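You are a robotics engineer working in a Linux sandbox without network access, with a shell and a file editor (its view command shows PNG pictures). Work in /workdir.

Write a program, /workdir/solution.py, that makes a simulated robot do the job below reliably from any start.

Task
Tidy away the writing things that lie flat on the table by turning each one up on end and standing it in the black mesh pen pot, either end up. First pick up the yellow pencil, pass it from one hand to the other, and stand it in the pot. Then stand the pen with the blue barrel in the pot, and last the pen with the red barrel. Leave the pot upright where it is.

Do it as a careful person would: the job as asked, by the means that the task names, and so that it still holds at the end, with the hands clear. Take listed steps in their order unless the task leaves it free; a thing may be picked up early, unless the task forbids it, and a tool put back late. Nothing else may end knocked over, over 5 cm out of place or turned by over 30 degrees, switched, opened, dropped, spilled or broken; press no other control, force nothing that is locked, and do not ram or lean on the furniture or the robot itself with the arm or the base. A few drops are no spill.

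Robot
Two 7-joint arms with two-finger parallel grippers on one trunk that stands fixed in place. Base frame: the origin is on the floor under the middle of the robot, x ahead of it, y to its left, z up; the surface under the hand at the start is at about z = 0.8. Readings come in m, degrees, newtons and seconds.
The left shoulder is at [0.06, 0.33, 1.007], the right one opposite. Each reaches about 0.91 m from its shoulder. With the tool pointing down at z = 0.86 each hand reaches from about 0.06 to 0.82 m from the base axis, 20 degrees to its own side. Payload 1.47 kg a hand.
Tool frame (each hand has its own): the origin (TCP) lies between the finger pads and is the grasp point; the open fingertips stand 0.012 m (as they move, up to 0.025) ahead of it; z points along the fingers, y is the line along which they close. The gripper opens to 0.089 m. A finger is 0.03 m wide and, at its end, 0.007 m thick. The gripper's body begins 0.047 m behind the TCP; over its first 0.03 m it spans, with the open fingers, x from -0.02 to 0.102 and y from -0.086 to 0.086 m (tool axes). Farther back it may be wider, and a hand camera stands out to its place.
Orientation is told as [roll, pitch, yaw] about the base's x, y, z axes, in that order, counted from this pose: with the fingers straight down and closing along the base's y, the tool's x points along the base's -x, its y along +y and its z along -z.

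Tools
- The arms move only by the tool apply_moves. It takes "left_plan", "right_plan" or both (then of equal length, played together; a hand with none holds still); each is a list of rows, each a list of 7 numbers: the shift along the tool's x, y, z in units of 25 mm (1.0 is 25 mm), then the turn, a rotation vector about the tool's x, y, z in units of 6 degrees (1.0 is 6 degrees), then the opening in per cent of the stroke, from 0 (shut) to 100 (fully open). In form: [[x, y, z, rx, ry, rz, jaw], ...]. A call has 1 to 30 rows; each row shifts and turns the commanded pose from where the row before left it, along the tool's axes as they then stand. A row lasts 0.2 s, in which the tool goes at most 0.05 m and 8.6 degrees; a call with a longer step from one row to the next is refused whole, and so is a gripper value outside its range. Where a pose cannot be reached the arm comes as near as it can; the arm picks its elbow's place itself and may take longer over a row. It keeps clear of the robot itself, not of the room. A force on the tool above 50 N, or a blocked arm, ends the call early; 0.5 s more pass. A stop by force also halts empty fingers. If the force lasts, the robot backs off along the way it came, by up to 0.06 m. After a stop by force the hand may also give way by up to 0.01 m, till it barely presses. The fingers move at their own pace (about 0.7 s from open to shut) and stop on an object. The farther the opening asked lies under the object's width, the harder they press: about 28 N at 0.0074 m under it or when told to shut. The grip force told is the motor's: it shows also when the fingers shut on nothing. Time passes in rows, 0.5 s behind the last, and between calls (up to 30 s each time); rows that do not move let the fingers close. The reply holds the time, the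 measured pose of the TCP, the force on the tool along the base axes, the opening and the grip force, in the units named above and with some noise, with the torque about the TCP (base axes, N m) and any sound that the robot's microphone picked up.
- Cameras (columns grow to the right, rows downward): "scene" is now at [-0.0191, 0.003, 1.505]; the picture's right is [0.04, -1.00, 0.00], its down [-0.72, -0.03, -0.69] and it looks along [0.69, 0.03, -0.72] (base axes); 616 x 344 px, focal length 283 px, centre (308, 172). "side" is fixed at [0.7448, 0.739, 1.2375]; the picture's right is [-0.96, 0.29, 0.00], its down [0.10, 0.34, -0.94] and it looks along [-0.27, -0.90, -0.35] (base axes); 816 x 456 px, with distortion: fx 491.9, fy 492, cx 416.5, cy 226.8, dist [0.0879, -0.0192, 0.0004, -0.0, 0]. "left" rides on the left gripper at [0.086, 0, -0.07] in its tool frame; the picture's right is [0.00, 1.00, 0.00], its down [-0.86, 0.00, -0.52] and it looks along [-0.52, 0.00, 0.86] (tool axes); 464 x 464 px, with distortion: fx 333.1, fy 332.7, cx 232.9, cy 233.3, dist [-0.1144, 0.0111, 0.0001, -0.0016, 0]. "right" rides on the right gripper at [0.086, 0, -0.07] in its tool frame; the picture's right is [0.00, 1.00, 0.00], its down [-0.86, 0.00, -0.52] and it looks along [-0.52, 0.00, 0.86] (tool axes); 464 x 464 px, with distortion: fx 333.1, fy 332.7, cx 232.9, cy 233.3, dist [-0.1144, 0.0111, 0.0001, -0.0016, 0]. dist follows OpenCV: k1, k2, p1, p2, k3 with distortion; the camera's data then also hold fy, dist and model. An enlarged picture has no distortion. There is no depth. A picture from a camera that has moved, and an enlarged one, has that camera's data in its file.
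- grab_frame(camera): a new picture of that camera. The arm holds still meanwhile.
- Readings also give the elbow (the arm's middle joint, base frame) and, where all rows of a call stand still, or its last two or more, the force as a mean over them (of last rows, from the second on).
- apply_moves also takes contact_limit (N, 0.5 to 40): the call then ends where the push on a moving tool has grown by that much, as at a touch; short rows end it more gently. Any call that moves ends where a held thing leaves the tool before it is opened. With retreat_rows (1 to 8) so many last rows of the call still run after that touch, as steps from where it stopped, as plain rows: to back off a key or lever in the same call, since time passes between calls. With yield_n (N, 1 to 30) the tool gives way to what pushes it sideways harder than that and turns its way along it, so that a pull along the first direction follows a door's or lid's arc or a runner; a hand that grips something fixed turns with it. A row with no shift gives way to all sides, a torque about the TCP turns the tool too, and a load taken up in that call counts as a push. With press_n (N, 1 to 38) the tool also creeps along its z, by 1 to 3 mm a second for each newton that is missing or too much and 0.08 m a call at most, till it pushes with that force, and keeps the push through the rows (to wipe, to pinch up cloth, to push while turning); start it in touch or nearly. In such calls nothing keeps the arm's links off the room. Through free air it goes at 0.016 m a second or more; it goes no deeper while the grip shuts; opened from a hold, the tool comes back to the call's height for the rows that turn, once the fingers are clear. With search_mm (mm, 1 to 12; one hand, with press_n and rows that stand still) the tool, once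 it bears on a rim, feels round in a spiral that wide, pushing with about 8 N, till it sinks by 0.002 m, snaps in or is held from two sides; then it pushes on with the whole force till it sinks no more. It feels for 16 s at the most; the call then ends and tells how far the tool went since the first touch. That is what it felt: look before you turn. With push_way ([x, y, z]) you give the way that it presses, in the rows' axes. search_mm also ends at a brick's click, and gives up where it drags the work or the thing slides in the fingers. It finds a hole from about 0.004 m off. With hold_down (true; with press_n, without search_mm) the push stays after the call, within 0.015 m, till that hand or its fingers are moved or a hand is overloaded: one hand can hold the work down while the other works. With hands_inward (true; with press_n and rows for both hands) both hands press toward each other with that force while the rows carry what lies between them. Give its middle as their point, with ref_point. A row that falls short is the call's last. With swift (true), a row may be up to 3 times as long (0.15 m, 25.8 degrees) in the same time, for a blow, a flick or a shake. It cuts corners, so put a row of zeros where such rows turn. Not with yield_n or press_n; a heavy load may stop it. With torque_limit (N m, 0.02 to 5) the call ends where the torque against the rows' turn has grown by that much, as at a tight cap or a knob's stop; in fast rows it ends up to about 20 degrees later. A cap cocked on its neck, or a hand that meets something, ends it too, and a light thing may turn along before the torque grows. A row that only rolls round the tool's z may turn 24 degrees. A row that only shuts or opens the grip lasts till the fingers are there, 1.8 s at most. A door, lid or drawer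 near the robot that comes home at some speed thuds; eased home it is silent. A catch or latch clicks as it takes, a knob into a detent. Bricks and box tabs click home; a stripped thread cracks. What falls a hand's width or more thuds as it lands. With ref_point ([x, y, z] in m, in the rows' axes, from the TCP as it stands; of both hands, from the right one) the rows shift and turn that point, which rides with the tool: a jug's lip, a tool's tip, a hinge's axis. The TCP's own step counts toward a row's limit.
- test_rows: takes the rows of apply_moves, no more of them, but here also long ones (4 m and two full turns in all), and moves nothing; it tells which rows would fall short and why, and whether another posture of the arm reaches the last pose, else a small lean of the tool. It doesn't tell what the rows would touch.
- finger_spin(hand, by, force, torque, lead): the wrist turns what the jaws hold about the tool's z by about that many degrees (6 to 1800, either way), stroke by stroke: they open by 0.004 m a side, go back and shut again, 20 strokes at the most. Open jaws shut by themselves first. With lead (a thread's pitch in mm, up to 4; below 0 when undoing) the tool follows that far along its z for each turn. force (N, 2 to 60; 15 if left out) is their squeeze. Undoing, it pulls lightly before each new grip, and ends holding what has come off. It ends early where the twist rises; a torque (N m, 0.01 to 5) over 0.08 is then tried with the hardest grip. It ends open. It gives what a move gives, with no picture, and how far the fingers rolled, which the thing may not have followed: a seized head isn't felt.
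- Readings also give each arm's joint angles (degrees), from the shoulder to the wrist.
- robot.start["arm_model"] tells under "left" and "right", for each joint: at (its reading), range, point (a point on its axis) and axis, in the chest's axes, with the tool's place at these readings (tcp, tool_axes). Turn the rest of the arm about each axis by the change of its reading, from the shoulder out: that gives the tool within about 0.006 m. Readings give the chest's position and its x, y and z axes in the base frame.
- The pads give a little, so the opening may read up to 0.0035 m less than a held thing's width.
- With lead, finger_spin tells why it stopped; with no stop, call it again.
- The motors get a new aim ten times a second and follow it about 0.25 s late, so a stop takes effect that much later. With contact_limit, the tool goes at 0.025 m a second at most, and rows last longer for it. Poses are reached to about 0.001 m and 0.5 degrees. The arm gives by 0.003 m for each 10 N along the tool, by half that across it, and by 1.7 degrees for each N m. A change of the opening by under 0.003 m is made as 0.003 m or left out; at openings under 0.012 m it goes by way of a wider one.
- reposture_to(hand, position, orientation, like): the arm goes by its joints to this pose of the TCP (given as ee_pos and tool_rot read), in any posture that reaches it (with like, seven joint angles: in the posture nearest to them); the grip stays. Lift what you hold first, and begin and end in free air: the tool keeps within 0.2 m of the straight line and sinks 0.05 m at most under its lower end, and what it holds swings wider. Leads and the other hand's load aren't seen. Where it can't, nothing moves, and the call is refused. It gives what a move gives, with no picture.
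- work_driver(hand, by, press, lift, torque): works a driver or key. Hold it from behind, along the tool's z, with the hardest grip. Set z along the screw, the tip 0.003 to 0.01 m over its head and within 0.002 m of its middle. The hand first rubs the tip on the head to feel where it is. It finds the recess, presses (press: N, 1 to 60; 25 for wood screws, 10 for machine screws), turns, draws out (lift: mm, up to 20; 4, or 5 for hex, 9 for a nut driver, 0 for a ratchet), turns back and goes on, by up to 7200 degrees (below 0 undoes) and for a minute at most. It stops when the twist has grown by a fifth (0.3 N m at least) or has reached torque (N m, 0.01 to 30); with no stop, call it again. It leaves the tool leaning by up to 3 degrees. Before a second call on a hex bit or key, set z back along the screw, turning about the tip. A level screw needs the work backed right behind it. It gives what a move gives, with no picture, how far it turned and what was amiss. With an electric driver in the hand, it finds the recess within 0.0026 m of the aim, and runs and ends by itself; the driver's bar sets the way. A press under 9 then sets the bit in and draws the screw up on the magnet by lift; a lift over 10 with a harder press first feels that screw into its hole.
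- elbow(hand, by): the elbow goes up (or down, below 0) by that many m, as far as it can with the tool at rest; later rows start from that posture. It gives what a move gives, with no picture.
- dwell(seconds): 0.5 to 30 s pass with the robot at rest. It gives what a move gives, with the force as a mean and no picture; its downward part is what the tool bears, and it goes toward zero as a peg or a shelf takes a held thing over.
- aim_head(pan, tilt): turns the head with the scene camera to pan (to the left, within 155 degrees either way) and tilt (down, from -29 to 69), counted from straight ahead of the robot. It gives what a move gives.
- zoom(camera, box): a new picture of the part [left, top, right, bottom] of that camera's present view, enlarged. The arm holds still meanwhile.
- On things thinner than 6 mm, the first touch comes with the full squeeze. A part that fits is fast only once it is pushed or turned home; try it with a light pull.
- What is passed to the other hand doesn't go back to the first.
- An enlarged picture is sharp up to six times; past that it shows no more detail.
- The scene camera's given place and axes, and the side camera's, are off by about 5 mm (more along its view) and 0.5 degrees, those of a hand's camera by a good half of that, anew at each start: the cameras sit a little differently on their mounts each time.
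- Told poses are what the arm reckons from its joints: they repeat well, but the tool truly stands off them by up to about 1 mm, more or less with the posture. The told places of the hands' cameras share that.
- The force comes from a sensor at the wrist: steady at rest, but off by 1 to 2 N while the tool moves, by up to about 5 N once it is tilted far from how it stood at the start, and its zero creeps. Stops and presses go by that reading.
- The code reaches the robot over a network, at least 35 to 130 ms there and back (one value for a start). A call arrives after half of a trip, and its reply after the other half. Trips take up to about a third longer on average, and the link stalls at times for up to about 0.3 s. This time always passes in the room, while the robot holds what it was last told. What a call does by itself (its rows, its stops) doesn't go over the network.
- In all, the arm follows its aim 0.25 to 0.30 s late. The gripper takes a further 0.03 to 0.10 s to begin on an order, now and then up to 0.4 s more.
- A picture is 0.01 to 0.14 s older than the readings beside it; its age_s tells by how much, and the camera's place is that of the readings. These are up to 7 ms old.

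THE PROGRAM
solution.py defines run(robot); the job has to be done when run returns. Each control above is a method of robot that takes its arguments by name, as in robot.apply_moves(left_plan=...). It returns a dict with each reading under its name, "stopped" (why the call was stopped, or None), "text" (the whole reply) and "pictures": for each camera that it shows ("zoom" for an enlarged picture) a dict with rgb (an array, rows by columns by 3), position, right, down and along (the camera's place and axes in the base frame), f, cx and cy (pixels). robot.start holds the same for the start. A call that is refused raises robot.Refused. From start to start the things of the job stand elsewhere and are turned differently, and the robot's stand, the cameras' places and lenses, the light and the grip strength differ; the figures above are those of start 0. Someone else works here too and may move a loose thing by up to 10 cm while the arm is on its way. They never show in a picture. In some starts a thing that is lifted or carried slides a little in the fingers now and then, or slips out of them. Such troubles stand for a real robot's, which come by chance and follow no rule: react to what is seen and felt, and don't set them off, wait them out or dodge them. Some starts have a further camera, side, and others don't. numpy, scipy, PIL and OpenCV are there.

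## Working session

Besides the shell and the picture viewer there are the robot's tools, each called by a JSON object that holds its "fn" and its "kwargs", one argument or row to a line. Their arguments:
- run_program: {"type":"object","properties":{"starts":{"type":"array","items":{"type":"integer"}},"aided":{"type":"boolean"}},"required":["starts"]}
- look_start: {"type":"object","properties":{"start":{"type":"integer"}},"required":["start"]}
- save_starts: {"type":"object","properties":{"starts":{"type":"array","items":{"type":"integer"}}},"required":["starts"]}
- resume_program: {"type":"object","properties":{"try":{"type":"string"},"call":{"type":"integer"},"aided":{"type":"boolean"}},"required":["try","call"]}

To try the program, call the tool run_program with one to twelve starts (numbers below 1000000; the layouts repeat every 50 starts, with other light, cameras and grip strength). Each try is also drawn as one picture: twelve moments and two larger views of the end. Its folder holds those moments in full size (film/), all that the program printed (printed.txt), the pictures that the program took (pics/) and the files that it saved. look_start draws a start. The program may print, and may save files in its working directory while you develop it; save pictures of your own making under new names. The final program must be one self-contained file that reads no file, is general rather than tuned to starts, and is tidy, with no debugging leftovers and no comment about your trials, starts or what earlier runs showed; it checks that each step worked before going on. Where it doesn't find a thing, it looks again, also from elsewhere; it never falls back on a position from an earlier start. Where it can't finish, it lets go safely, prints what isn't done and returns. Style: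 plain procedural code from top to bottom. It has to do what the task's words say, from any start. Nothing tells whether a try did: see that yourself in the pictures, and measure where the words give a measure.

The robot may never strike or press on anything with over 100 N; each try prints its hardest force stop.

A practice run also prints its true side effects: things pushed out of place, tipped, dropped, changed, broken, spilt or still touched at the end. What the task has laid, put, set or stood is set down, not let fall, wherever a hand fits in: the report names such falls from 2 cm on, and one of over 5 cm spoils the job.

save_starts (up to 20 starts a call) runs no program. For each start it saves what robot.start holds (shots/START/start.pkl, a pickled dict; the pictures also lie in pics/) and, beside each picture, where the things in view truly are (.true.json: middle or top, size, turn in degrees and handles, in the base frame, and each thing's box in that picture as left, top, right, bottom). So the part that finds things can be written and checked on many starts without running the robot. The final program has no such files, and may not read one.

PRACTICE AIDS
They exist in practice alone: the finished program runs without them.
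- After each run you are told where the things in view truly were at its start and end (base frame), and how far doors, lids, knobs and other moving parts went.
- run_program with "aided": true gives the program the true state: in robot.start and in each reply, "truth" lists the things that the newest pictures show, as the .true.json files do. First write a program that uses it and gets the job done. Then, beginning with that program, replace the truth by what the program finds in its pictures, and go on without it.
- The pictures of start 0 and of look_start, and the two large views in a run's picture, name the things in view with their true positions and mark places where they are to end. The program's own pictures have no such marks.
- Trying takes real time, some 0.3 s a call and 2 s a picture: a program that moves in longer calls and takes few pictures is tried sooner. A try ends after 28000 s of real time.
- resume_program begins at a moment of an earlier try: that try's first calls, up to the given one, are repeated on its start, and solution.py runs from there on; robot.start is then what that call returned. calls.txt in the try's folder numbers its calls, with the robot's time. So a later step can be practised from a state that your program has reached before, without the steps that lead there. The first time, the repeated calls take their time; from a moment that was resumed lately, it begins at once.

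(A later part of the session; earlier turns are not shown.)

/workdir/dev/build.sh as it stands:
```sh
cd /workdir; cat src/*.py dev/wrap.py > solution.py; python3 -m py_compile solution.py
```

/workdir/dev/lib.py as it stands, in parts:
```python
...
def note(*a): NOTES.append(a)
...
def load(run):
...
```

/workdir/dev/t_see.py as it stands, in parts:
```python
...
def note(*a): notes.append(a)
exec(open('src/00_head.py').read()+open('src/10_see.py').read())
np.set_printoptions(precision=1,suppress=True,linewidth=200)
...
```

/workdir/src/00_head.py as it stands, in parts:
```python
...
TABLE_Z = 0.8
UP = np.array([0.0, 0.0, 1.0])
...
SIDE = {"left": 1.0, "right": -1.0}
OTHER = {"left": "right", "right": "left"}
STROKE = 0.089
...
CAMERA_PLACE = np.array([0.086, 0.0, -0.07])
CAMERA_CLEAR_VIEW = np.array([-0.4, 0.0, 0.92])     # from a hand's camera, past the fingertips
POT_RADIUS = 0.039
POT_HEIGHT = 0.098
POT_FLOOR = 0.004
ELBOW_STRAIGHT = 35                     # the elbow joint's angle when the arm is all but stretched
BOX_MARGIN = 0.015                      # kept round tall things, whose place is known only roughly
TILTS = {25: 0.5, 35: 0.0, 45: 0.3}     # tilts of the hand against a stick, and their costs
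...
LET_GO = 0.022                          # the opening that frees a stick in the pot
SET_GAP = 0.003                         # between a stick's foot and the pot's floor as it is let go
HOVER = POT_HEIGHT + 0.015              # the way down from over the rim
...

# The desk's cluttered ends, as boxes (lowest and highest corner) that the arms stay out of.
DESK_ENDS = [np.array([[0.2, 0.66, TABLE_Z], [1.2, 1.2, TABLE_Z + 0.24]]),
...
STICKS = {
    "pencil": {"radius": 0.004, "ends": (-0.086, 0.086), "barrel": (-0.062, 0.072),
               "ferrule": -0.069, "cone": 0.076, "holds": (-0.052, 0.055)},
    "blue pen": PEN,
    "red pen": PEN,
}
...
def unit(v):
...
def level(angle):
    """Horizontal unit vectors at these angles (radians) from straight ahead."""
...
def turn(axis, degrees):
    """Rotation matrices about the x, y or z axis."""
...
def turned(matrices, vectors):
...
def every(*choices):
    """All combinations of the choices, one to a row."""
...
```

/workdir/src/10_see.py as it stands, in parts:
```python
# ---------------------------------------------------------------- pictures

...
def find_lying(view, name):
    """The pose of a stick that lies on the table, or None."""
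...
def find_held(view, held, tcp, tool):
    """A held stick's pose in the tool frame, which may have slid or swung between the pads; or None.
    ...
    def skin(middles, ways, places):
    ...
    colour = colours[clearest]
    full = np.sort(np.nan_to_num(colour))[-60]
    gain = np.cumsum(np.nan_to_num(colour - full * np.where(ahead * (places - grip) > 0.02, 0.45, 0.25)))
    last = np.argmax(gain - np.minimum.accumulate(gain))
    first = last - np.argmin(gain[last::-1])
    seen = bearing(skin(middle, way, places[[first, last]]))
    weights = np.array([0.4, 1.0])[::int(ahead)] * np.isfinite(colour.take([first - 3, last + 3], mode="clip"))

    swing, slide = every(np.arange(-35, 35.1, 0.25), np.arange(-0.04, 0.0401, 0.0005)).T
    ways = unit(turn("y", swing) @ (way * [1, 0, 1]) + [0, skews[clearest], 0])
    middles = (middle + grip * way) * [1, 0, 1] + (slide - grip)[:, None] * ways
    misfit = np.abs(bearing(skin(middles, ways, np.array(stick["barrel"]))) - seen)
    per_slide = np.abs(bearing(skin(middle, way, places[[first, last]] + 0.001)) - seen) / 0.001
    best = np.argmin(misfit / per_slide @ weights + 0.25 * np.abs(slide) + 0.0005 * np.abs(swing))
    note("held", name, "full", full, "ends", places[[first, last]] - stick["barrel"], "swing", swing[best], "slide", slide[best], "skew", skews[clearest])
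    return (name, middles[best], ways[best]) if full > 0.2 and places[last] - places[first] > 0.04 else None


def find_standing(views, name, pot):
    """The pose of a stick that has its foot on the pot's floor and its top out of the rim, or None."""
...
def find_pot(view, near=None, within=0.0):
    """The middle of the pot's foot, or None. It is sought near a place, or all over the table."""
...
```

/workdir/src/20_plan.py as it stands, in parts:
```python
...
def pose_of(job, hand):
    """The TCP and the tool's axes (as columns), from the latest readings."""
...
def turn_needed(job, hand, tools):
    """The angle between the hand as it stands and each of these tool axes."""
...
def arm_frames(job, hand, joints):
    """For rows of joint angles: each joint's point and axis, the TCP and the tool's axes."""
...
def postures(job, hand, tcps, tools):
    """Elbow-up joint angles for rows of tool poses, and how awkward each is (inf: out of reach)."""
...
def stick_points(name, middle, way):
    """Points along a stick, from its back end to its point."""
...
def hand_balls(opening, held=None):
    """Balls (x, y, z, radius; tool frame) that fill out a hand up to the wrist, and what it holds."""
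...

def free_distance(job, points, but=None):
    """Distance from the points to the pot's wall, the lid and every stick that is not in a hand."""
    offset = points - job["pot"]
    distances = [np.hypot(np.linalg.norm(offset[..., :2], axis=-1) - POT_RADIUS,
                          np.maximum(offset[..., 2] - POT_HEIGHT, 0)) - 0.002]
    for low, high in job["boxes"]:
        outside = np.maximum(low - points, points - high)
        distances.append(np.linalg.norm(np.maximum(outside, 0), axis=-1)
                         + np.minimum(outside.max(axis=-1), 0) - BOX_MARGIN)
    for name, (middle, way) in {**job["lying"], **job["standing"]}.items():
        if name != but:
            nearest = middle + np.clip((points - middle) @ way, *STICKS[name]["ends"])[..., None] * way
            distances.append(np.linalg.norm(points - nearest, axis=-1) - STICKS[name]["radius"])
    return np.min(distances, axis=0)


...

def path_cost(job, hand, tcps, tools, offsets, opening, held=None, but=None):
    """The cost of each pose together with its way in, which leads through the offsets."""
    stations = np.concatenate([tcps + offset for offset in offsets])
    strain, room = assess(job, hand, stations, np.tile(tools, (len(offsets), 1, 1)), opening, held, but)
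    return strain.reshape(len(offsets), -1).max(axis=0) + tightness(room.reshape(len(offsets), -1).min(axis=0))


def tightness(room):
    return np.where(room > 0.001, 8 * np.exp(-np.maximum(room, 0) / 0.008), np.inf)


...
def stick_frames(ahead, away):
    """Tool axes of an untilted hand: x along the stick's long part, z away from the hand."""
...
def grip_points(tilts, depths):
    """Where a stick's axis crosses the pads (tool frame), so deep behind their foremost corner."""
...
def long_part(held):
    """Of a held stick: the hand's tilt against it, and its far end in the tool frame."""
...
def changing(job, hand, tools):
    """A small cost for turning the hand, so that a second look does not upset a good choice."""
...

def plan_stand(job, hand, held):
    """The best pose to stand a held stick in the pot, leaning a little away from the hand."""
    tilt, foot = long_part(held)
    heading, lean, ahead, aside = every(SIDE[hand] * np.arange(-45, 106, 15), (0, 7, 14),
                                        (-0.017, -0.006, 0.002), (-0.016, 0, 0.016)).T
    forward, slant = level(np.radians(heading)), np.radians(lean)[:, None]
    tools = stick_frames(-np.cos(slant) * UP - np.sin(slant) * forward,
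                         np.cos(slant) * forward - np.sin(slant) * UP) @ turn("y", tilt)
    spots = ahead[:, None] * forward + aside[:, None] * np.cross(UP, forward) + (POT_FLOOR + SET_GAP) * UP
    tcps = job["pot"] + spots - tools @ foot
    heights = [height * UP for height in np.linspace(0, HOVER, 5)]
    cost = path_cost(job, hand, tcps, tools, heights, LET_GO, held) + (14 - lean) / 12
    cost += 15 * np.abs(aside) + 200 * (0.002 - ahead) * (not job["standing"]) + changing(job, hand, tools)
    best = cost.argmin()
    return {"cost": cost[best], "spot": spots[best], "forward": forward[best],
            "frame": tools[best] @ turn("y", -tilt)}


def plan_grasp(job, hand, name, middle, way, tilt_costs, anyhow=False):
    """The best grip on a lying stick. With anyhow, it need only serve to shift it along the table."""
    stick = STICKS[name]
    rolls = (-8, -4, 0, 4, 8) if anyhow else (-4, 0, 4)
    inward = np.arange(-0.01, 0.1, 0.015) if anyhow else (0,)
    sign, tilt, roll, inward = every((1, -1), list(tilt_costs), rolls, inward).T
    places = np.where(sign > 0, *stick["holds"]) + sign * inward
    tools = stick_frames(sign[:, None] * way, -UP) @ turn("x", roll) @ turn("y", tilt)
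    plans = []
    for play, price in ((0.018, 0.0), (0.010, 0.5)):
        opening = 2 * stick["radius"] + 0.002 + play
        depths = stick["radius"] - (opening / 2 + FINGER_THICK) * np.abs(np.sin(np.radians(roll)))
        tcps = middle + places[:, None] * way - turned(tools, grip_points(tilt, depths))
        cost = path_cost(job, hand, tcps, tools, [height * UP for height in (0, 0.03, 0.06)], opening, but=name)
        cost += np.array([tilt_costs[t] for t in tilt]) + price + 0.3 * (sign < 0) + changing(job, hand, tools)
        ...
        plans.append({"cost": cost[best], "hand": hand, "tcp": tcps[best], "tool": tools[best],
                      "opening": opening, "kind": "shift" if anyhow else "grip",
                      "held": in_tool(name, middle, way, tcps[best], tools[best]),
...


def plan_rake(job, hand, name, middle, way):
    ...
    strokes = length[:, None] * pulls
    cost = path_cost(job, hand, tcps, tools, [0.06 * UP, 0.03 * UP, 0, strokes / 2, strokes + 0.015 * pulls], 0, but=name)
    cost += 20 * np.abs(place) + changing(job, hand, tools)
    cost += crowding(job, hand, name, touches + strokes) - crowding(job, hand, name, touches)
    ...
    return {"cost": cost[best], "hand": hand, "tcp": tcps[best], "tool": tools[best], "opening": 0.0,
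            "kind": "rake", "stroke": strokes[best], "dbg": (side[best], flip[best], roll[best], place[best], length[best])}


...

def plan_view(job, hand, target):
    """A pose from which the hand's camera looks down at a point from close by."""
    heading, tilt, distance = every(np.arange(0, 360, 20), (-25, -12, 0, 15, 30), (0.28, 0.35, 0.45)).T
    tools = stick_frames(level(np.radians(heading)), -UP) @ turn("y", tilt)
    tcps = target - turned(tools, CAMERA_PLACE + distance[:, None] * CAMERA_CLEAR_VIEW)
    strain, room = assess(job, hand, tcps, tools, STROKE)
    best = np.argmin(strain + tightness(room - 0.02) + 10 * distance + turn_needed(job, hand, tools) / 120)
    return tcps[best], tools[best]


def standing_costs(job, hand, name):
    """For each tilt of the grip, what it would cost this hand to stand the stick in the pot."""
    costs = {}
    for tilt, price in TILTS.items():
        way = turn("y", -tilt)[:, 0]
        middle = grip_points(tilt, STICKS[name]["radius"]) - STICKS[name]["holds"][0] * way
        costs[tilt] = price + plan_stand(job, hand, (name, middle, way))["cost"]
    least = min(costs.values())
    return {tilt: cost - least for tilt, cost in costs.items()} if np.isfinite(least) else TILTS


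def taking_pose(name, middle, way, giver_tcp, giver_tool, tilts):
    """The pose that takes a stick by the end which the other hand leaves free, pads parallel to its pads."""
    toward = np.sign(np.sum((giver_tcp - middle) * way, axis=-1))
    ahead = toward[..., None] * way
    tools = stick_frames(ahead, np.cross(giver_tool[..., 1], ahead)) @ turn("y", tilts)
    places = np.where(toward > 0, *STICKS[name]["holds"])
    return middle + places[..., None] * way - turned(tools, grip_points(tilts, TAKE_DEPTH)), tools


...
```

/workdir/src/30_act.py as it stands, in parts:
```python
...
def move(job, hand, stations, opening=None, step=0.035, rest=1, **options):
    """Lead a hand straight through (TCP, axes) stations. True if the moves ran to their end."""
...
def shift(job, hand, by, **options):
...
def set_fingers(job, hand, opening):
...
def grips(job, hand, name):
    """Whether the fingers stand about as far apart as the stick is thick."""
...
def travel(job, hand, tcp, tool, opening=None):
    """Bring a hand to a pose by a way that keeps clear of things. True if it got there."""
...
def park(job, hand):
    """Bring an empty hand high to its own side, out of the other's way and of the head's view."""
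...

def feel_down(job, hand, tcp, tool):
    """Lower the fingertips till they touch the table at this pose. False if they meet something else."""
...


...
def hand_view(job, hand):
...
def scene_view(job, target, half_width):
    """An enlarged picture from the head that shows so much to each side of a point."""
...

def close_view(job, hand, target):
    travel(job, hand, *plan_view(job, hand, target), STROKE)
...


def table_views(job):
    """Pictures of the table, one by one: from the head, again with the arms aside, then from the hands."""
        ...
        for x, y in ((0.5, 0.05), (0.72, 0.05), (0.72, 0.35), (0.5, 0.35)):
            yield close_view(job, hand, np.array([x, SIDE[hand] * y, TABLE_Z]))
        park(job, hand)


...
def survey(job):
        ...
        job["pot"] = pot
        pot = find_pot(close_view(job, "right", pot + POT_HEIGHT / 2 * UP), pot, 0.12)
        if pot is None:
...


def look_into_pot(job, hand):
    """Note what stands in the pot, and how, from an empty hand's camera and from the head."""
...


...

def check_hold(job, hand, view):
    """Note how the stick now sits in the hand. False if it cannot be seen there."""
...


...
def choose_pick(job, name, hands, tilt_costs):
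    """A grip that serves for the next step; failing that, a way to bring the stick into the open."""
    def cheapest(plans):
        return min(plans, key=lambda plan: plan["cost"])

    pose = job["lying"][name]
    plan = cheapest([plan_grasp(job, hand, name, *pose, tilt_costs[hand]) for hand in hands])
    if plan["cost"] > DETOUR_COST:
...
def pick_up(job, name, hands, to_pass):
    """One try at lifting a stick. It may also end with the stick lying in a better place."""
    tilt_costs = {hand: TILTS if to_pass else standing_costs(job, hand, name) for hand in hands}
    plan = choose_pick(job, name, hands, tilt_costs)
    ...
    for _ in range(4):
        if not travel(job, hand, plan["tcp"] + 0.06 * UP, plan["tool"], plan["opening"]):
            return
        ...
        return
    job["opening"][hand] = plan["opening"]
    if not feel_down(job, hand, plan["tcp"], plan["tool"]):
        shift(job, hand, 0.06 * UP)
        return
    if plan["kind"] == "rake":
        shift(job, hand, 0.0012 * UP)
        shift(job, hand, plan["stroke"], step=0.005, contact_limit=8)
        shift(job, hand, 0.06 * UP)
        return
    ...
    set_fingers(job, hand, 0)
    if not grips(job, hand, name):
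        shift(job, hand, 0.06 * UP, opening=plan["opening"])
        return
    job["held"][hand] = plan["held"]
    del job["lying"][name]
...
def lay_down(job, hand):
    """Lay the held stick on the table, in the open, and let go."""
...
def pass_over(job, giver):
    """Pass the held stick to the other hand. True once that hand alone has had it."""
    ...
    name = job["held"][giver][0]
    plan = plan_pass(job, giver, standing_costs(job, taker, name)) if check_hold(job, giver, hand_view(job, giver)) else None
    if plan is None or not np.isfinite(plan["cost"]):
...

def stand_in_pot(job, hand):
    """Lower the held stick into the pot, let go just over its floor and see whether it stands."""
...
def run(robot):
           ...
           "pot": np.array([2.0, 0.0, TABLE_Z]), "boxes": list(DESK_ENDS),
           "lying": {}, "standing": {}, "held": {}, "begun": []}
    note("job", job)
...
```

```bash
cd /workdir && python3 - <<'EOF'
def sub(s,a,b,new):
    i=s.index(a); j=s.index(b,i+1) if b else len(s); return s[:i]+new+s[j:]
def rep(s,a,b):
    assert s.count(a)==1,(s.count(a),a); return s.replace(a,b)

s=open('src/00_head.py').read()
s=rep(s,"BOX_MARGIN = 0.015 ","BOX_MARGIN = 0.02  ")
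s=rep(s,"# The desk's cluttered",'''# Ways to set a stick in the pot: how far from the middle it meets the floor and the rim's level,
# both counted the way it leans, and the cost. The first ones lean it on the rim, where it stays put.
SETTINGS = np.array([(0.008, 0.029, 0.0), (0.016, 0.029, 0.3), (0.023, 0.029, 0.8),
                     (-0.005, 0.005, 1.5), (-0.022, -0.016, 2.0)])

# The desk's cluttered''')
open('src/00_head.py','w').write(s)

s=open('src/10_see.py').read()
s=rep(s,'''    best = np.argmin(misfit / per_slide @ weights + 0.25''','''    best = np.argmin(misfit / per_slide @ weights + 0.25''')
s=rep(s,'''    misfit = np.abs(bearing(skin(middles, ways, np.array(stick["barrel"]))) - seen)
    per_slide = np.abs(bearing(skin(middle, way, places[[first, last]] + 0.001)) - seen) / 0.001
    best = np.argmin(misfit / per_slide @ weights + 0.25''','''    per_slide = np.abs(bearing(skin(middle, way, places[[first, last]] + 0.001)) - seen) / 0.001
    misfit = np.abs(bearing(skin(middles, ways, np.array(stick["barrel"]))) - seen) / per_slide @ weights
    best = np.argmin(misfit + 0.25''')
s=rep(s,"np.arange(-35, 35.1, 0.25), np.arange(-0.04, 0.0401, 0.0005)","np.arange(-25, 25.1, 0.25), np.arange(-0.03, 0.0301, 0.0005)")
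s=rep(s,'''"skew", skews[clearest])
    return (name, middles[best], ways[best]) if full > 0.2 and places[last] - places[first] > 0.04 else None''','''"skew", skews[clearest], "misfit", misfit[best])
    return (name, middles[best], ways[best]) if full > 0.2 and misfit[best] < 0.008 else None''')
open('src/10_see.py','w').write(s)

s=open('src/20_plan.py').read()
s=sub(s,"def free_distance","def path_cost",'''def fixed_distance(job, points):
    """Distance from the points to the pot's wall and to the boxes."""
    offset = points - job["pot"]
    distances = [np.hypot(np.linalg.norm(offset[..., :2], axis=-1) - POT_RADIUS,
                          np.maximum(offset[..., 2] - POT_HEIGHT, 0)) - 0.002]
    margin = BOX_MARGIN * np.clip(offset[..., 2] / 0.08, 0.1, 1)
    for low, high in job["boxes"]:
        outside = np.maximum(low - points, points - high)
        distances.append(np.linalg.norm(np.maximum(outside, 0), axis=-1) + np.minimum(outside.max(axis=-1), 0) - margin)
    return np.min(distances, axis=0)


def stick_distance(job, points, but=None):
    """Distance from the points to the sticks that are not in a hand."""
    distances = [np.ones(points.shape[:-1])]
    for name, (middle, way) in {**job["lying"], **job["standing"]}.items():
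        if name != but:
            nearest = middle + np.clip((points - middle) @ way, *STICKS[name]["ends"])[..., None] * way
            distances.append(np.linalg.norm(points - nearest, axis=-1) - STICKS[name]["radius"])
    return np.min(distances, axis=0)


def free_distance(job, points, but=None):
    return np.minimum(fixed_distance(job, points), stick_distance(job, points, but))


def assess(job, hand, tcps, tools, opening, held=None, but=None, in_transit=False):
    """For rows of tool poses: the arm's strain (inf: impossible), and the room round it and its load.

    In transit, the fingers keep off the table too, and everything keeps off the other hand."""
    joints, strain = postures(job, hand, tcps, tools)
    balls = hand_balls(opening, held)
    points = arm_frames(job, hand, joints)[0]
    forearm = points[:, None, 5] + np.linspace(0, 0.6, 4)[:, None] * (points[:, None, 3] - points[:, None, 5])
    centres = np.concatenate([tcps[:, None] + turned(tools[:, None], balls[:, :3]), forearm], axis=1)
    radii = np.append(balls[:, 3], [0.06] * 4)
    over_table = np.where((radii > 0.02) | in_transit, centres[..., 2] - TABLE_Z, np.inf)
    distances = np.minimum(fixed_distance(job, centres), over_table)
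    if in_transit:
        other = OTHER[hand]
        tcp, tool = pose_of(job, other)
        balls = hand_balls(job["now"][other + "_gripper_width"], job["held"].get(other))
        gaps = np.linalg.norm(centres[:, :, None] - tcp - balls[:, :3] @ tool.T, axis=-1) - balls[:, 3]
        distances = np.minimum(distances, gaps.min(axis=-1))
    room = (distances - radii).min(axis=1)
    return (np.where(room > 0.001, strain, np.inf),
            np.minimum(room, (stick_distance(job, centres, but) - radii).min(axis=1)))


''')
s=rep(s,"    return np.where(room > 0.001, 8 * np.exp(-np.maximum(room, 0) / 0.008), np.inf)","    return 8 * np.exp(-room / 0.008)")
s=sub(s,"def plan_stand","def plan_grasp",'''def plan_stand(job, hand, held):
    """The best pose to stand a held stick in the pot. Early sticks lean away, out of the later ones' way."""
    tilt, foot = long_part(held)
    heading, bearing, setting = every(SIDE[hand] * np.arange(-45, 106, 15), np.arange(0, 360, 30), range(len(SETTINGS))).T
    at_floor, at_rim, price = SETTINGS[setting].T
    forward, outward = level(np.radians(heading)), level(np.radians(bearing))
    rising = unit((at_rim - at_floor)[:, None] * outward + (POT_HEIGHT - POT_FLOOR - SET_GAP) * UP)
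    frames = stick_frames(-rising, unit(np.cross(rising, np.cross(forward, rising))))
    tools = frames @ turn("y", tilt)
    spots = at_floor[:, None] * outward + (POT_FLOOR + SET_GAP) * UP
    tcps = job["pot"] + spots - tools @ foot
    heights = np.linspace(0, HOVER, 5)[:, None] * UP
    body = tcps[:, None] + turned(tools[:, None], stick_points(*held))
    room = stick_distance(job, body[:, :, None] + np.linspace(0, HOVER, 12)[:, None] * UP).min(axis=(1, 2))
    to_come = len(STICKS) - 1 - len(job["standing"])
    cost = path_cost(job, hand, tcps, tools, heights, LET_GO) + 0.5 * tightness(room - STICKS[held[0]]["radius"])
    cost += price + 0.4 * to_come ** 2 * (1 - outward[:, 0]) + changing(job, hand, tools)
    for spot in job["blocked"]:
        cost += 4 * np.exp(-np.linalg.norm(spots - spot, axis=1) / 0.012)
    best = cost.argmin()
    return {"cost": cost[best], "spot": spots[best], "frame": frames[best],
            "dbg": (heading[best], bearing[best], setting[best], room[best] - STICKS[held[0]]["radius"])}


''')
s=rep(s,'''"opening": opening, "kind": "shift" if anyhow else "grip",''','''"opening": opening, "kind": "shift" if anyhow else "grip", "way_out": UP,''')
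s=rep(s,'''    cost = path_cost(job, hand, tcps, tools, [0.06 * UP, 0.03 * UP, 0, strokes / 2, strokes + 0.015 * pulls], 0, but=name)
''','''    ways_out = tools[:, :, 2] / tools[:, 2:, 2]
    offsets = [0.06 * ways_out, 0.03 * ways_out, 0, strokes / 2, strokes + 0.015 * pulls]
    cost = path_cost(job, hand, tcps, tools, offsets, 0, but=name)
''')
s=rep(s,'''"kind": "rake", "stroke"''','''"kind": "rake", "way_out": ways_out[best], "stroke"''')
s=sub(s,"def plan_view","def taking_pose",'''def plan_view(job, hand, target):
    """A pose from which the hand's camera looks steeply down at a point from close by."""
    heading, tilt, distance = every(np.arange(0, 360, 20), (-40, -25, -12, 0, 15, 30), (0.28, 0.35, 0.45)).T
    tools = stick_frames(level(np.radians(heading)), -UP) @ turn("y", tilt)
    tcps = target - turned(tools, CAMERA_PLACE + distance[:, None] * CAMERA_CLEAR_VIEW)
    strain, room = assess(job, hand, tcps, tools, STROKE)
    slant = np.linalg.norm((tools @ CAMERA_CLEAR_VIEW)[:, :2], axis=1)
    cost = (strain + tightness(room - 0.02) + 10 * distance + 4 * slant + turn_needed(job, hand, tools) / 180
            + 2 * np.linalg.norm(tcps - pose_of(job, hand)[0], axis=1))
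    best = cost.argmin()
    return {"cost": cost[best], "hand": hand, "tcp": tcps[best], "tool": tools[best]}


def cheapest(plans):
    return min(plans, key=lambda plan: plan["cost"])


def standing_costs(job, hands, name):
    """For each hand and each tilt of its grip, how much harder it is to stand the stick than at best."""
    costs = {hand: {} for hand in hands}
    for hand, tilt in itertools.product(hands, TILTS):
        way = turn("y", -tilt)[:, 0]
        middle = grip_points(tilt, STICKS[name]["radius"]) - STICKS[name]["holds"][0] * way
        costs[hand][tilt] = TILTS[tilt] + min(plan_stand(job, hand, (name, middle, way))["cost"], 50)
    least = min(min(by_tilt.values()) for by_tilt in costs.values())
    return {hand: {tilt: cost - least for tilt, cost in by_tilt.items()} for hand, by_tilt in costs.items()}


''')
s=rep(s,'''    return min(plans, key=lambda plan: plan["cost"])


def plan_rake''','''    return cheapest(plans)


def plan_rake''')
open('src/20_plan.py','w').write(s)

s=open('src/30_act.py').read()
s=sub(s,"def feel_down","# ------",'''def feel_down(job, hand, tcp, tool, way_out=UP):
    """Lower the fingertips till they touch the table at this pose. False if they meet something else."""
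    for height, step in ((0.014, 0.005), (0.003, 0.002), (-0.006, 0.001)):
        if not move(job, hand, [(tcp + height * way_out, tool)], step=step, contact_limit=3):
            break
    note("touch", pose_of(job, hand)[0] - tcp)
    return pose_of(job, hand)[0][2] - tcp[2] < 0.003


''')
s=sub(s,"def close_view","def table_views",'''def close_view(job, target, hands=tuple(SIDE)):
    """A picture from above a point, by the hand that gets there best."""
    plan = cheapest([plan_view(job, hand, target) for hand in hands])
    park(job, OTHER[plan["hand"]])
    travel(job, plan["hand"], plan["tcp"], plan["tool"], STROKE)
    return hand_view(job, plan["hand"])


''')
s=rep(s,'''            yield close_view(job, hand, np.array([x, SIDE[hand] * y, TABLE_Z]))
        park(job, hand)
''','''            yield close_view(job, np.array([x, SIDE[hand] * y, TABLE_Z + 0.05]), [hand])
''')
s=rep(s,'close_view(job, "right", pot + POT_HEIGHT / 2 * UP)','close_view(job, pot + POT_HEIGHT / 2 * UP)')
s=sub(s,"def look_into_pot","def check_hold",'''def look_into_pot(job, hands=tuple(SIDE)):
    """Note what stands in the pot, and how, from an empty hand's camera and from the head.

    Returns the names of the sticks that were seen. One that is hidden by the others stays noted."""
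    target = job["pot"] + 0.07 * UP
    views = [close_view(job, target, hands), scene_view(job, target, 0.18)]
    pot = find_pot(views[0], job["pot"], 0.12)
    if pot is not None:
        job["pot"] = pot
    poses = {name: find_standing(views, name, job["pot"]) for name in job["begun"]}
    poses = {name: pose for name, pose in poses.items() if pose is not None}
    job["standing"].update(poses)
    return list(poses)


def locate(job, name):
    """Find a stick on the table, noting on the way where the others lie; failing that, in the pot."""
    job["lying"].pop(name, None)
    if any(name in note_lying(job, view) for view in table_views(job)):
        return
    if not any(name in look_into_pot(job, [hand]) for hand in SIDE):
        raise RuntimeError(f"the {name} was not found")


def note_lying(job, view):
    """Note the sticks that a picture shows lying beside the pot; return their names."""
    poses = {name: find_lying(view, name) for name in STICKS if name not in job["standing"]}
    poses = {name: pose for name, pose in poses.items() if pose is not None
             and np.linalg.norm(stick_points(name, *pose) - job["pot"], axis=1).min() > POT_RADIUS - 0.003}
    job["lying"].update(poses)
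    return list(poses)


''')
s=rep(s,'''    def cheapest(plans):
        return min(plans, key=lambda plan: plan["cost"])

''','')
s=rep(s,'''{hand: TILTS if to_pass else standing_costs(job, hand, name) for hand in hands}''','''standing_costs(job, hands, name)
    if to_pass:
        tilt_costs = {hand: {tilt: TILTS[tilt] + min(tilt_costs[OTHER[hand]].values()) for tilt in TILTS} for hand in hands}''')
s=rep(s,'plan["tcp"] + 0.06 * UP, plan["tool"], plan["opening"])','plan["tcp"] + 0.06 * plan["way_out"], plan["tool"], plan["opening"])')
s=rep(s,'''    job["opening"][hand] = plan["opening"]
    if not feel_down(job, hand, plan["tcp"], plan["tool"]):
        shift(job, hand, 0.06 * UP)
''','''    move(job, hand, [(plan["tcp"] + 0.04 * plan["way_out"], plan["tool"])], plan["opening"], step=0.015)
    if not feel_down(job, hand, plan["tcp"], plan["tool"], plan["way_out"]):
        shift(job, hand, 0.06 * plan["way_out"])
''')
s=rep(s,'''        shift(job, hand, plan["stroke"], step=0.005, contact_limit=8)
        shift(job, hand, 0.06 * UP)''','''        shift(job, hand, plan["stroke"], step=0.005, contact_limit=8)
        shift(job, hand, 0.06 * plan["way_out"])''')
s=rep(s,'''    if not grips(job, hand, name):
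        shift(job, hand, 0.06 * UP, opening=plan["opening"])
        return
''','''    if not grips(job, hand, name) or (plan["kind"] == "grip" and not
                                      find_held(hand_view(job, hand), plan["held"], *pose_of(job, hand))):
        set_fingers(job, hand, plan["opening"])
        shift(job, hand, 0.06 * UP)
        return
''')
s=rep(s,"standing_costs(job, taker, name))","standing_costs(job, [taker], name)[taker])")
s=sub(s,"def stand_in_pot","def run",'''def standing_pose(job, hand, plan):
    """The pose that puts the held stick, as it now sits in the hand, where the plan has it."""
    tilt, foot = long_part(job["held"][hand])
    tool = plan["frame"] @ turn("y", tilt)
    return job["pot"] + plan["spot"] - tool @ foot, tool


def bring_over_pot(job, hand):
    """Hang the held stick over the pot, till a picture shows both where the plan needs them. The plan, or None."""
    for arrivals in range(6):
        view = hand_view(job, hand)
        if arrivals:
            pot = find_pot(view, job["pot"], 0.12)
            if pot is None:
                return None
            job["pot"] = pot
        if not check_hold(job, hand, view):
            return None
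        plan = plan_stand(job, hand, job["held"][hand])
        note("stand", plan["cost"], plan["dbg"])
        if not np.isfinite(plan["cost"]):
            return None
        tcp, tool = standing_pose(job, hand, plan)
        if arrivals and np.linalg.norm(pose_of(job, hand)[0] - tcp - HOVER * UP) < 0.012 and turn_needed(job, hand, tool) < 5:
            return plan
        if not travel(job, hand, tcp + HOVER * UP, tool):
            return None
    return None


def stand_in_pot(job, hand):
    """Lower the held stick into the pot and let go just over its floor. True if it was let go there."""
    plan = bring_over_pot(job, hand)
    if plan is None:
        return False
    tcp, tool = standing_pose(job, hand, plan)
    for height, step, limit in ((HOVER, 0.005, 4), (0.02, 0.005, 3), (0, 0.0015, 2)):
        if not move(job, hand, [(tcp + height * UP, tool)], step=step, contact_limit=limit):
            break
    if (hand not in job["held"] or pose_of(job, hand)[0][2] > tcp[2] + 0.01
            or find_pot(hand_view(job, hand), job["pot"], 0.01) is None):
        job["blocked"].append(plan["spot"])
        move(job, hand, [(tcp + HOVER * UP, tool)], step=0.01)
        return False
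    note("release", hand)
    del job["held"][hand]
    set_fingers(job, hand, LET_GO)
    shift(job, hand, 0.012 * UP - 0.015 * tool[:, 2], step=0.005)
    shift(job, hand, 0.06 * UP - 0.04 * tool[:, 2], step=0.02)
    return True


def put_away(job, name, to_pass):
    """Work on one stick, from whatever state it is in, till it is seen standing in the pot."""
    hands = list(SIDE)
    job["begun"].append(name)
    job["blocked"] = []
    setbacks = 0
    for _ in range(24):
        job["held"] = {hand: held for hand, held in job["held"].items() if grips(job, hand, name)}
        holder = next(iter(job["held"]), None)
        if holder is None:
            setbacks = 0
            locate(job, name)
            if name in job["lying"]:
                pick_up(job, name, hands, to_pass)
        elif setbacks == 2:
            lay_down(job, holder)
            if not job["held"]:
                look_into_pot(job)
        elif to_pass:
            if pass_over(job, holder):
                hands, to_pass, setbacks = [OTHER[holder]], False, 0
            else:
                setbacks += 1
        else:
            stand_in_pot(job, holder)
            setbacks += 1
            if not job["held"]:
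                look_into_pot(job)
        if name in job["standing"]:
            return
    raise RuntimeError(f"the {name} would not go into the pot")


''')
s=rep(s,'"begun": []}','"begun": [], "blocked": []}')
open('src/30_act.py','w').write(s)
EOF
cat > dev/ed.py <<'EOF'
def sub(s,a,b,new):
    i=s.index(a); j=s.index(b,i+1) if b else len(s); return s[:i]+new+s[j:]
def rep(s,a,b):
    assert s.count(a)==1,(s.count(a),a); return s.replace(a,b)
EOF
bash dev/build.sh
```

```text
(no output)
```

{"fn": "run_program", "kwargs": {
  "starts": [4,8,9,20],
  "aided": true
}}

```text
start 4: the program ran to its end; ended at 15 s after 14 calls; force stops 0; side effects: none; picture: runs/009_start4/film.png
truly, at the start (base frame, m): pencil middle [0.781, 0.243, 0.804], turned 163.0 degrees; pen pot middle [0.715, -0.059, 0.849], turned 58.0 degrees; blue ballpoint pen middle [0.683, -0.165, 0.805], turned 5.0 degrees; red ballpoint pen middle [0.534, -0.154, 0.805], turned 92.0 degrees; screen cloth middle [0.442, 0.74, 0.801], its own corners [[0.362, 0.815, 0.801], [0.369, 0.67, 0.801], [0.514, 0.67, 0.801], [0.507, 0.814, 0.801]], 100% lying open; lab request pad middle [0.581, 0.565, 0.805], turned -84.0 degrees; ink pad lid middle [0.694, 0.755, 0.814], turned to -0.0 degrees (shut 0.0, open 115.0); ink pad middle [0.696, 0.755, 0.805], turned -90.0 degrees; rubber stamp middle [0.786, 0.635, 0.839], turned -82.0 degrees; red pen button middle [0.537, -0.224, 0.805], slid to -0.0 (shut 0.0, open 0.005); left top drawer middle [0.544, 0.602, 0.653], slid to 0.0 (shut 0.0, open 0.42)
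truly, at the end (base frame, m): pencil middle [0.781, 0.243, 0.804], turned 163.0 degrees; pen pot middle [0.715, -0.059, 0.849], turned 58.0 degrees; blue ballpoint pen middle [0.683, -0.165, 0.805], turned 5.0 degrees; red ballpoint pen middle [0.534, -0.154, 0.805], turned 92.0 degrees; teal clipboard latch middle [0.826, -0.098, 1.063], turned to -0.0 degrees (shut 0.0, open 30.0); teal clipboard lid middle [0.815, -0.075, 0.941], turned to 91.1 degrees (shut 0.0, open 110.0); teal clipboard clip middle [0.81, 0.047, 0.941], turned to -0.0 degrees (shut 0.0, open 50.0); blue pen button middle [0.614, -0.173, 0.805], slid to -0.0 (shut 0.0, open 0.005); red pen button middle [0.537, -0.224, 0.805], slid to -0.0 (shut 0.0, open 0.005); tablet middle [0.948, -0.051, 0.81], turned 1.0 degrees; teal storage clipboard middle [0.95, -0.1, 0.814], turned 0.0 degrees; teal clipboard pen flap middle [0.95, -0.264, 0.825], turned to -0.0 degrees (shut 0.0, open 91.0); lab request pad middle [0.581, 0.565, 0.805], turned -84.0 degrees; touch stylus middle [0.972, -0.27, 0.807], turned 179.0 degrees; memo pad middle [1.009, -0.208, 0.807], turned 0.0 degrees; screen cloth middle [0.442, 0.74, 0.801], its own corners [[0.362, 0.815, 0.801], [0.369, 0.67, 0.801], [0.514, 0.67, 0.801], [0.507, 0.814, 0.801]], 100% lying open
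truly, parts that move: ink pad lid turns from 0 (shut) to 115 (open) degrees: -0 at the start, -0 to -0 on the way, -0 at the end; red pen button slides from 0 (shut) to 5 (open) mm: -0 at the start, -0 to -0 on the way, -0 at the end; left top drawer slides from 0 (shut) to 420 (open) mm: 0 at the start, 0 to 0 on the way, 0 at the end; teal clipboard latch turns from 0 (shut) to 30 (open) degrees: -0 at the start, -0 to -0 on the way, -0 at the end; teal clipboard lid turns from 0 (shut) to 110 (open) degrees: 91.1 at the start, 91.1 to 91.1 on the way, 91.1 at the end; teal clipboard clip turns from 0 (shut) to 50 (open) degrees: -0 at the start, -0 to -0 on the way, -0 at the end; blue pen button slides from 0 (shut) to 5 (open) mm: -0 at the start, -0 to -0 on the way, -0 at the end; teal clipboard pen flap turns from 0 (shut) to 91 (open) degrees: -0 at the start, -0 to -0 on the way, -0 at the end
Traceback (most recent call last):
  File "solution.py", line 1142, in run
    try: _run(Spy(robot))
         ~~~~^^^^^^^^^^^^
  File "solution.py", line 1077, in run
    put_away(job, name, to_pass=name == "pencil")
    ~~~~~~~~^^^^^^^^^^^^^^^^^^^^^^^^^^^^^^^^^^^^^
  File "solution.py", line 1047, in put_away
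    pick_up(job, name, hands, to_pass)
    ~~~~~~~^^^^^^^^^^^^^^^^^^^^^^^^^^^
  File "solution.py", line 895, in pick_up
    tilt_costs = standing_costs(job, hands, name)
  File "solution.py", line 620, in standing_costs
    costs[hand][tilt] = TILTS[tilt] + min(plan_stand(job, hand, (name, middle, way))["cost"], 50)
                                          ~~~~~~~~~~^^^^^^^^^^^^^^^^^^^^^^^^^^^^^^^^
  File "solution.py", line 504, in plan_stand
    at_floor, at_rim, price = SETTINGS[setting].T
                              ~~~~~~~~^^^^^^^^^
IndexError: arrays used as indices must be of integer (or boolean) type

start 8: the program ran to its end; ended at 13 s after 14 calls; force stops 0; side effects: none; picture: runs/009_start8/film.png
truly, at the start (base frame, m): pencil middle [0.671, 0.302, 0.804], turned 175.0 degrees; pen pot middle [0.722, -0.031, 0.849], turned 56.0 degrees; blue ballpoint pen middle [0.83, -0.17, 0.805], turned 92.0 degrees; red ballpoint pen middle [0.622, -0.093, 0.805], turned -108.0 degrees; screen cloth middle [0.492, 0.79, 0.801], its own corners [[0.412, 0.865, 0.801], [0.419, 0.72, 0.801], [0.564, 0.72, 0.801], [0.557, 0.864, 0.801]], 100% lying open; lab request pad middle [0.611, 0.615, 0.805], turned -84.0 degrees
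truly, at the end (base frame, m): pencil middle [0.671, 0.302, 0.804], turned 175.0 degrees; pen pot middle [0.722, -0.031, 0.849], turned 56.0 degrees; blue ballpoint pen middle [0.83, -0.17, 0.805], turned 92.0 degrees; red ballpoint pen middle [0.622, -0.093, 0.805], turned -108.0 degrees; teal clipboard latch middle [0.876, -0.048, 1.063], turned to -0.0 degrees (shut 0.0, open 30.0); teal clipboard lid middle [0.865, -0.025, 0.941], turned to 91.1 degrees (shut 0.0, open 110.0); red pen button middle [0.642, -0.027, 0.805], slid to -0.0 (shut 0.0, open 0.005); teal clipboard clip middle [0.86, 0.097, 0.941], turned to -0.0 degrees (shut 0.0, open 50.0); blue pen button middle [0.833, -0.24, 0.805], slid to -0.0 (shut 0.0, open 0.005); black pen button middle [0.941, -0.203, 0.808], slid to -0.0 (shut 0.0, open 0.005); teal storage clipboard middle [1.0, -0.05, 0.814], turned 0.0 degrees; tablet middle [0.999, -0.001, 0.81], turned 1.0 degrees; teal clipboard pen flap middle [1.0, -0.214, 0.825], turned to -0.0 degrees (shut 0.0, open 91.0); black ballpoint pen middle [1.011, -0.201, 0.808], turned 1.0 degrees; touch stylus middle [1.022, -0.22, 0.807], turned 179.0 degrees; lab request pad middle [0.611, 0.615, 0.805], turned -84.0 degrees
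truly, parts that move: teal clipboard latch turns from 0 (shut) to 30 (open) degrees: -0 at the start, -0 to -0 on the way, -0 at the end; teal clipboard lid turns from 0 (shut) to 110 (open) degrees: 91.1 at the start, 91.1 to 91.1 on the way, 91.1 at the end; red pen button slides from 0 (shut) to 5 (open) mm: -0 at the start, -0 to -0 on the way, -0 at the end; teal clipboard clip turns from 0 (shut) to 50 (open) degrees: -0 at the start, -0 to -0 on the way, -0 at the end; blue pen button slides from 0 (shut) to 5 (open) mm: -0 at the start, -0 to -0 on the way, -0 at the end; black pen button slides from 0 (shut) to 5 (open) mm: -0 at the start, -0 to -0 on the way, -0 at the end; teal clipboard pen flap turns from 0 (shut) to 91 (open) degrees: -0 at the start, -0 to -0 on the way, -0 at the end
Traceback (most recent call last):
  File "solution.py", line 1142, in run
    try: _run(Spy(robot))
         ~~~~^^^^^^^^^^^^
  File "solution.py", line 1077, in run
    put_away(job, name, to_pass=name == "pencil")
    ~~~~~~~~^^^^^^^^^^^^^^^^^^^^^^^^^^^^^^^^^^^^^
  File "solution.py", line 1047, in put_away
    pick_up(job, name, hands, to_pass)
    ~~~~~~~^^^^^^^^^^^^^^^^^^^^^^^^^^^
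  File "solution.py", line 895, in pick_up
    tilt_costs = standing_costs(job, hands, name)
  File "solution.py", line 620, in standing_costs
    costs[hand][tilt] = TILTS[tilt] + min(plan_stand(job, hand, (name, middle, way))["cost"], 50)
                                          ~~~~~~~~~~^^^^^^^^^^^^^^^^^^^^^^^^^^^^^^^^
  File "solution.py", line 504, in plan_stand
    at_floor, at_rim, price = SETTINGS[setting].T
                              ~~~~~~~~^^^^^^^^^
IndexError: arrays used as indices must be of integer (or boolean) type

start 9: the program ran to its end; ended at 15 s after 14 calls; force stops 0; side effects: none; picture: runs/009_start9/film.png
truly, at the start (base frame, m): pencil middle [0.709, 0.237, 0.804], turned -107.0 degrees; pen pot middle [0.758, 0.022, 0.849], turned -39.0 degrees; blue ballpoint pen middle [0.621, -0.118, 0.805], turned 98.0 degrees; red ballpoint pen middle [0.581, -0.01, 0.805], turned -173.0 degrees
truly, at the end (base frame, m): pencil middle [0.709, 0.237, 0.804], turned -107.0 degrees; pen pot middle [0.758, 0.022, 0.849], turned -39.0 degrees; blue ballpoint pen middle [0.621, -0.118, 0.805], turned 98.0 degrees; red ballpoint pen middle [0.581, -0.01, 0.805], turned -173.0 degrees; teal clipboard clip middle [0.81, 0.097, 0.941], turned to -0.0 degrees (shut 0.0, open 50.0); teal clipboard lid middle [0.815, -0.025, 0.941], turned to 91.1 degrees (shut 0.0, open 110.0); teal clipboard latch middle [0.826, -0.048, 1.063], turned to -0.0 degrees (shut 0.0, open 30.0); red pen button middle [0.65, 0.0, 0.805], slid to -0.0 (shut 0.0, open 0.005); blue pen button middle [0.632, -0.187, 0.805], slid to -0.0 (shut 0.0, open 0.005); tablet middle [0.949, -0.001, 0.81], turned 1.0 degrees; teal storage clipboard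 middle [0.95, -0.05, 0.814], turned 0.0 degrees; visit form middle [0.495, -0.442, 0.8], its own corners [[0.359, -0.329, 0.8], [0.352, -0.545, 0.801], [0.631, -0.555, 0.8], [0.638, -0.339, 0.8]], 100% lying open; black pen button middle [0.891, -0.203, 0.808], slid to -0.0 (shut 0.0, open 0.005); teal clipboard pen flap middle [0.95, -0.214, 0.825], turned to -0.0 degrees (shut 0.0, open 91.0); black ballpoint pen middle [0.961, -0.201, 0.808], turned 1.0 degrees; lined note sheet middle [0.49, -0.702, 0.8], its own corners [[0.345, -0.602, 0.801], [0.356, -0.817, 0.8], [0.635, -0.803, 0.8], [0.624, -0.587, 0.8]], 100% lying open
truly, parts that move: teal clipboard clip turns from 0 (shut) to 50 (open) degrees: -0 at the start, -0 to -0 on the way, -0 at the end; teal clipboard lid turns from 0 (shut) to 110 (open) degrees: 91.1 at the start, 91.1 to 91.1 on the way, 91.1 at the end; teal clipboard latch turns from 0 (shut) to 30 (open) degrees: -0 at the start, -0 to -0 on the way, -0 at the end; blue pen button slides from 0 (shut) to 5 (open) mm: -0 at the start, -0 to -0 on the way, -0 at the end; black pen button slides from 0 (shut) to 5 (open) mm: -0 at the start, -0 to -0 on the way, -0 at the end; teal clipboard pen flap turns from 0 (shut) to 91 (open) degrees: -0 at the start, -0 to -0 on the way, -0 at the end; red pen button slides from 0 (shut) to 5 (open) mm: -0 at the start, -0 to -0 on the way, -0 at the end
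Traceback (most recent call last):
  File "solution.py", line 1142, in run
    try: _run(Spy(robot))
         ~~~~^^^^^^^^^^^^
  File "solution.py", line 1077, in run
    put_away(job, name, to_pass=name == "pencil")
    ~~~~~~~~^^^^^^^^^^^^^^^^^^^^^^^^^^^^^^^^^^^^^
  File "solution.py", line 1047, in put_away
    pick_up(job, name, hands, to_pass)
    ~~~~~~~^^^^^^^^^^^^^^^^^^^^^^^^^^^
  File "solution.py", line 895, in pick_up
    tilt_costs = standing_costs(job, hands, name)
  File "solution.py", line 620, in standing_costs
    costs[hand][tilt] = TILTS[tilt] + min(plan_stand(job, hand, (name, middle, way))["cost"], 50)
                                          ~~~~~~~~~~^^^^^^^^^^^^^^^^^^^^^^^^^^^^^^^^
  File "solution.py", line 504, in plan_stand
    at_floor, at_rim, price = SETTINGS[setting].T
                              ~~~~~~~~^^^^^^^^^
IndexError: arrays used as indices must be of integer (or boolean) type

start 20: the program ran to its end; ended at 16 s after 15 calls; force stops 0; side effects: none; picture: runs/009_start20/film.png
truly, at the start (base frame, m): pencil middle [0.481, 0.355, 0.804], turned -27.0 degrees; pen pot middle [0.593, 0.04, 0.849], turned 16.0 degrees; blue ballpoint pen middle [0.715, -0.111, 0.805], turned -89.0 degrees; red ballpoint pen middle [0.484, -0.102, 0.805], turned -139.0 degrees; red pen button middle [0.535, -0.055, 0.805], slid to -0.0 (shut 0.0, open 0.005); teal clipboard latch middle [0.776, -0.048, 1.063], turned to -0.0 degrees (shut 0.0, open 30.0); teal clipboard lid middle [0.765, -0.025, 0.941], turned to 91.1 degrees (shut 0.0, open 110.0)
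truly, at the end (base frame, m): pencil middle [0.481, 0.355, 0.804], turned -27.0 degrees; pen pot middle [0.593, 0.04, 0.849], turned 16.0 degrees; blue ballpoint pen middle [0.715, -0.111, 0.805], turned -89.0 degrees; red ballpoint pen middle [0.484, -0.102, 0.805], turned -139.0 degrees; teal clipboard clip middle [0.76, 0.097, 0.941], turned to -0.0 degrees (shut 0.0, open 50.0); teal clipboard lid middle [0.765, -0.025, 0.941], turned to 91.1 degrees (shut 0.0, open 110.0); teal clipboard latch middle [0.776, -0.048, 1.063], turned to -0.0 degrees (shut 0.0, open 30.0); red pen button middle [0.535, -0.055, 0.805], slid to -0.0 (shut 0.0, open 0.005); visit form middle [0.445, -0.442, 0.8], its own corners [[0.309, -0.329, 0.8], [0.302, -0.545, 0.801], [0.581, -0.555, 0.8], [0.588, -0.339, 0.8]], 100% lying open; tablet middle [0.899, -0.001, 0.81], turned 1.0 degrees; lined note sheet middle [0.44, -0.702, 0.8], its own corners [[0.295, -0.602, 0.801], [0.306, -0.817, 0.8], [0.585, -0.803, 0.8], [0.574, -0.587, 0.8]], 100% lying open; teal storage clipboard middle [0.9, -0.05, 0.814], turned 0.0 degrees
truly, parts that move: red pen button slides from 0 (shut) to 5 (open) mm: -0 at the start, -0 to -0 on the way, -0 at the end; teal clipboard latch turns from 0 (shut) to 30 (open) degrees: -0 at the start, -0 to -0 on the way, -0 at the end; teal clipboard lid turns from 0 (shut) to 110 (open) degrees: 91.1 at the start, 91.1 to 91.1 on the way, 91.1 at the end; teal clipboard clip turns from 0 (shut) to 50 (open) degrees: -0 at the start, -0 to -0 on the way, -0 at the end; blue pen button slides from 0 (shut) to 5 (open) mm: -0 at the start, -0 to -0 on the way, -0 at the end
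Traceback (most recent call last):
  File "solution.py", line 1142, in run
    try: _run(Spy(robot))
         ~~~~^^^^^^^^^^^^
  File "solution.py", line 1077, in run
    put_away(job, name, to_pass=name == "pencil")
    ~~~~~~~~^^^^^^^^^^^^^^^^^^^^^^^^^^^^^^^^^^^^^
  File "solution.py", line 1047, in put_away
    pick_up(job, name, hands, to_pass)
    ~~~~~~~^^^^^^^^^^^^^^^^^^^^^^^^^^^
  File "solution.py", line 895, in pick_up
    tilt_costs = standing_costs(job, hands, name)
  File "solution.py", line 620, in standing_costs
    costs[hand][tilt] = TILTS[tilt] + min(plan_stand(job, hand, (name, middle, way))["cost"], 50)
                                          ~~~~~~~~~~^^^^^^^^^^^^^^^^^^^^^^^^^^^^^^^^
  File "solution.py", line 504, in plan_stand
    at_floor, at_rim, price = SETTINGS[setting].T
                              ~~~~~~~~^^^^^^^^^
IndexError: arrays used as indices must be of integer (or boolean) type
```

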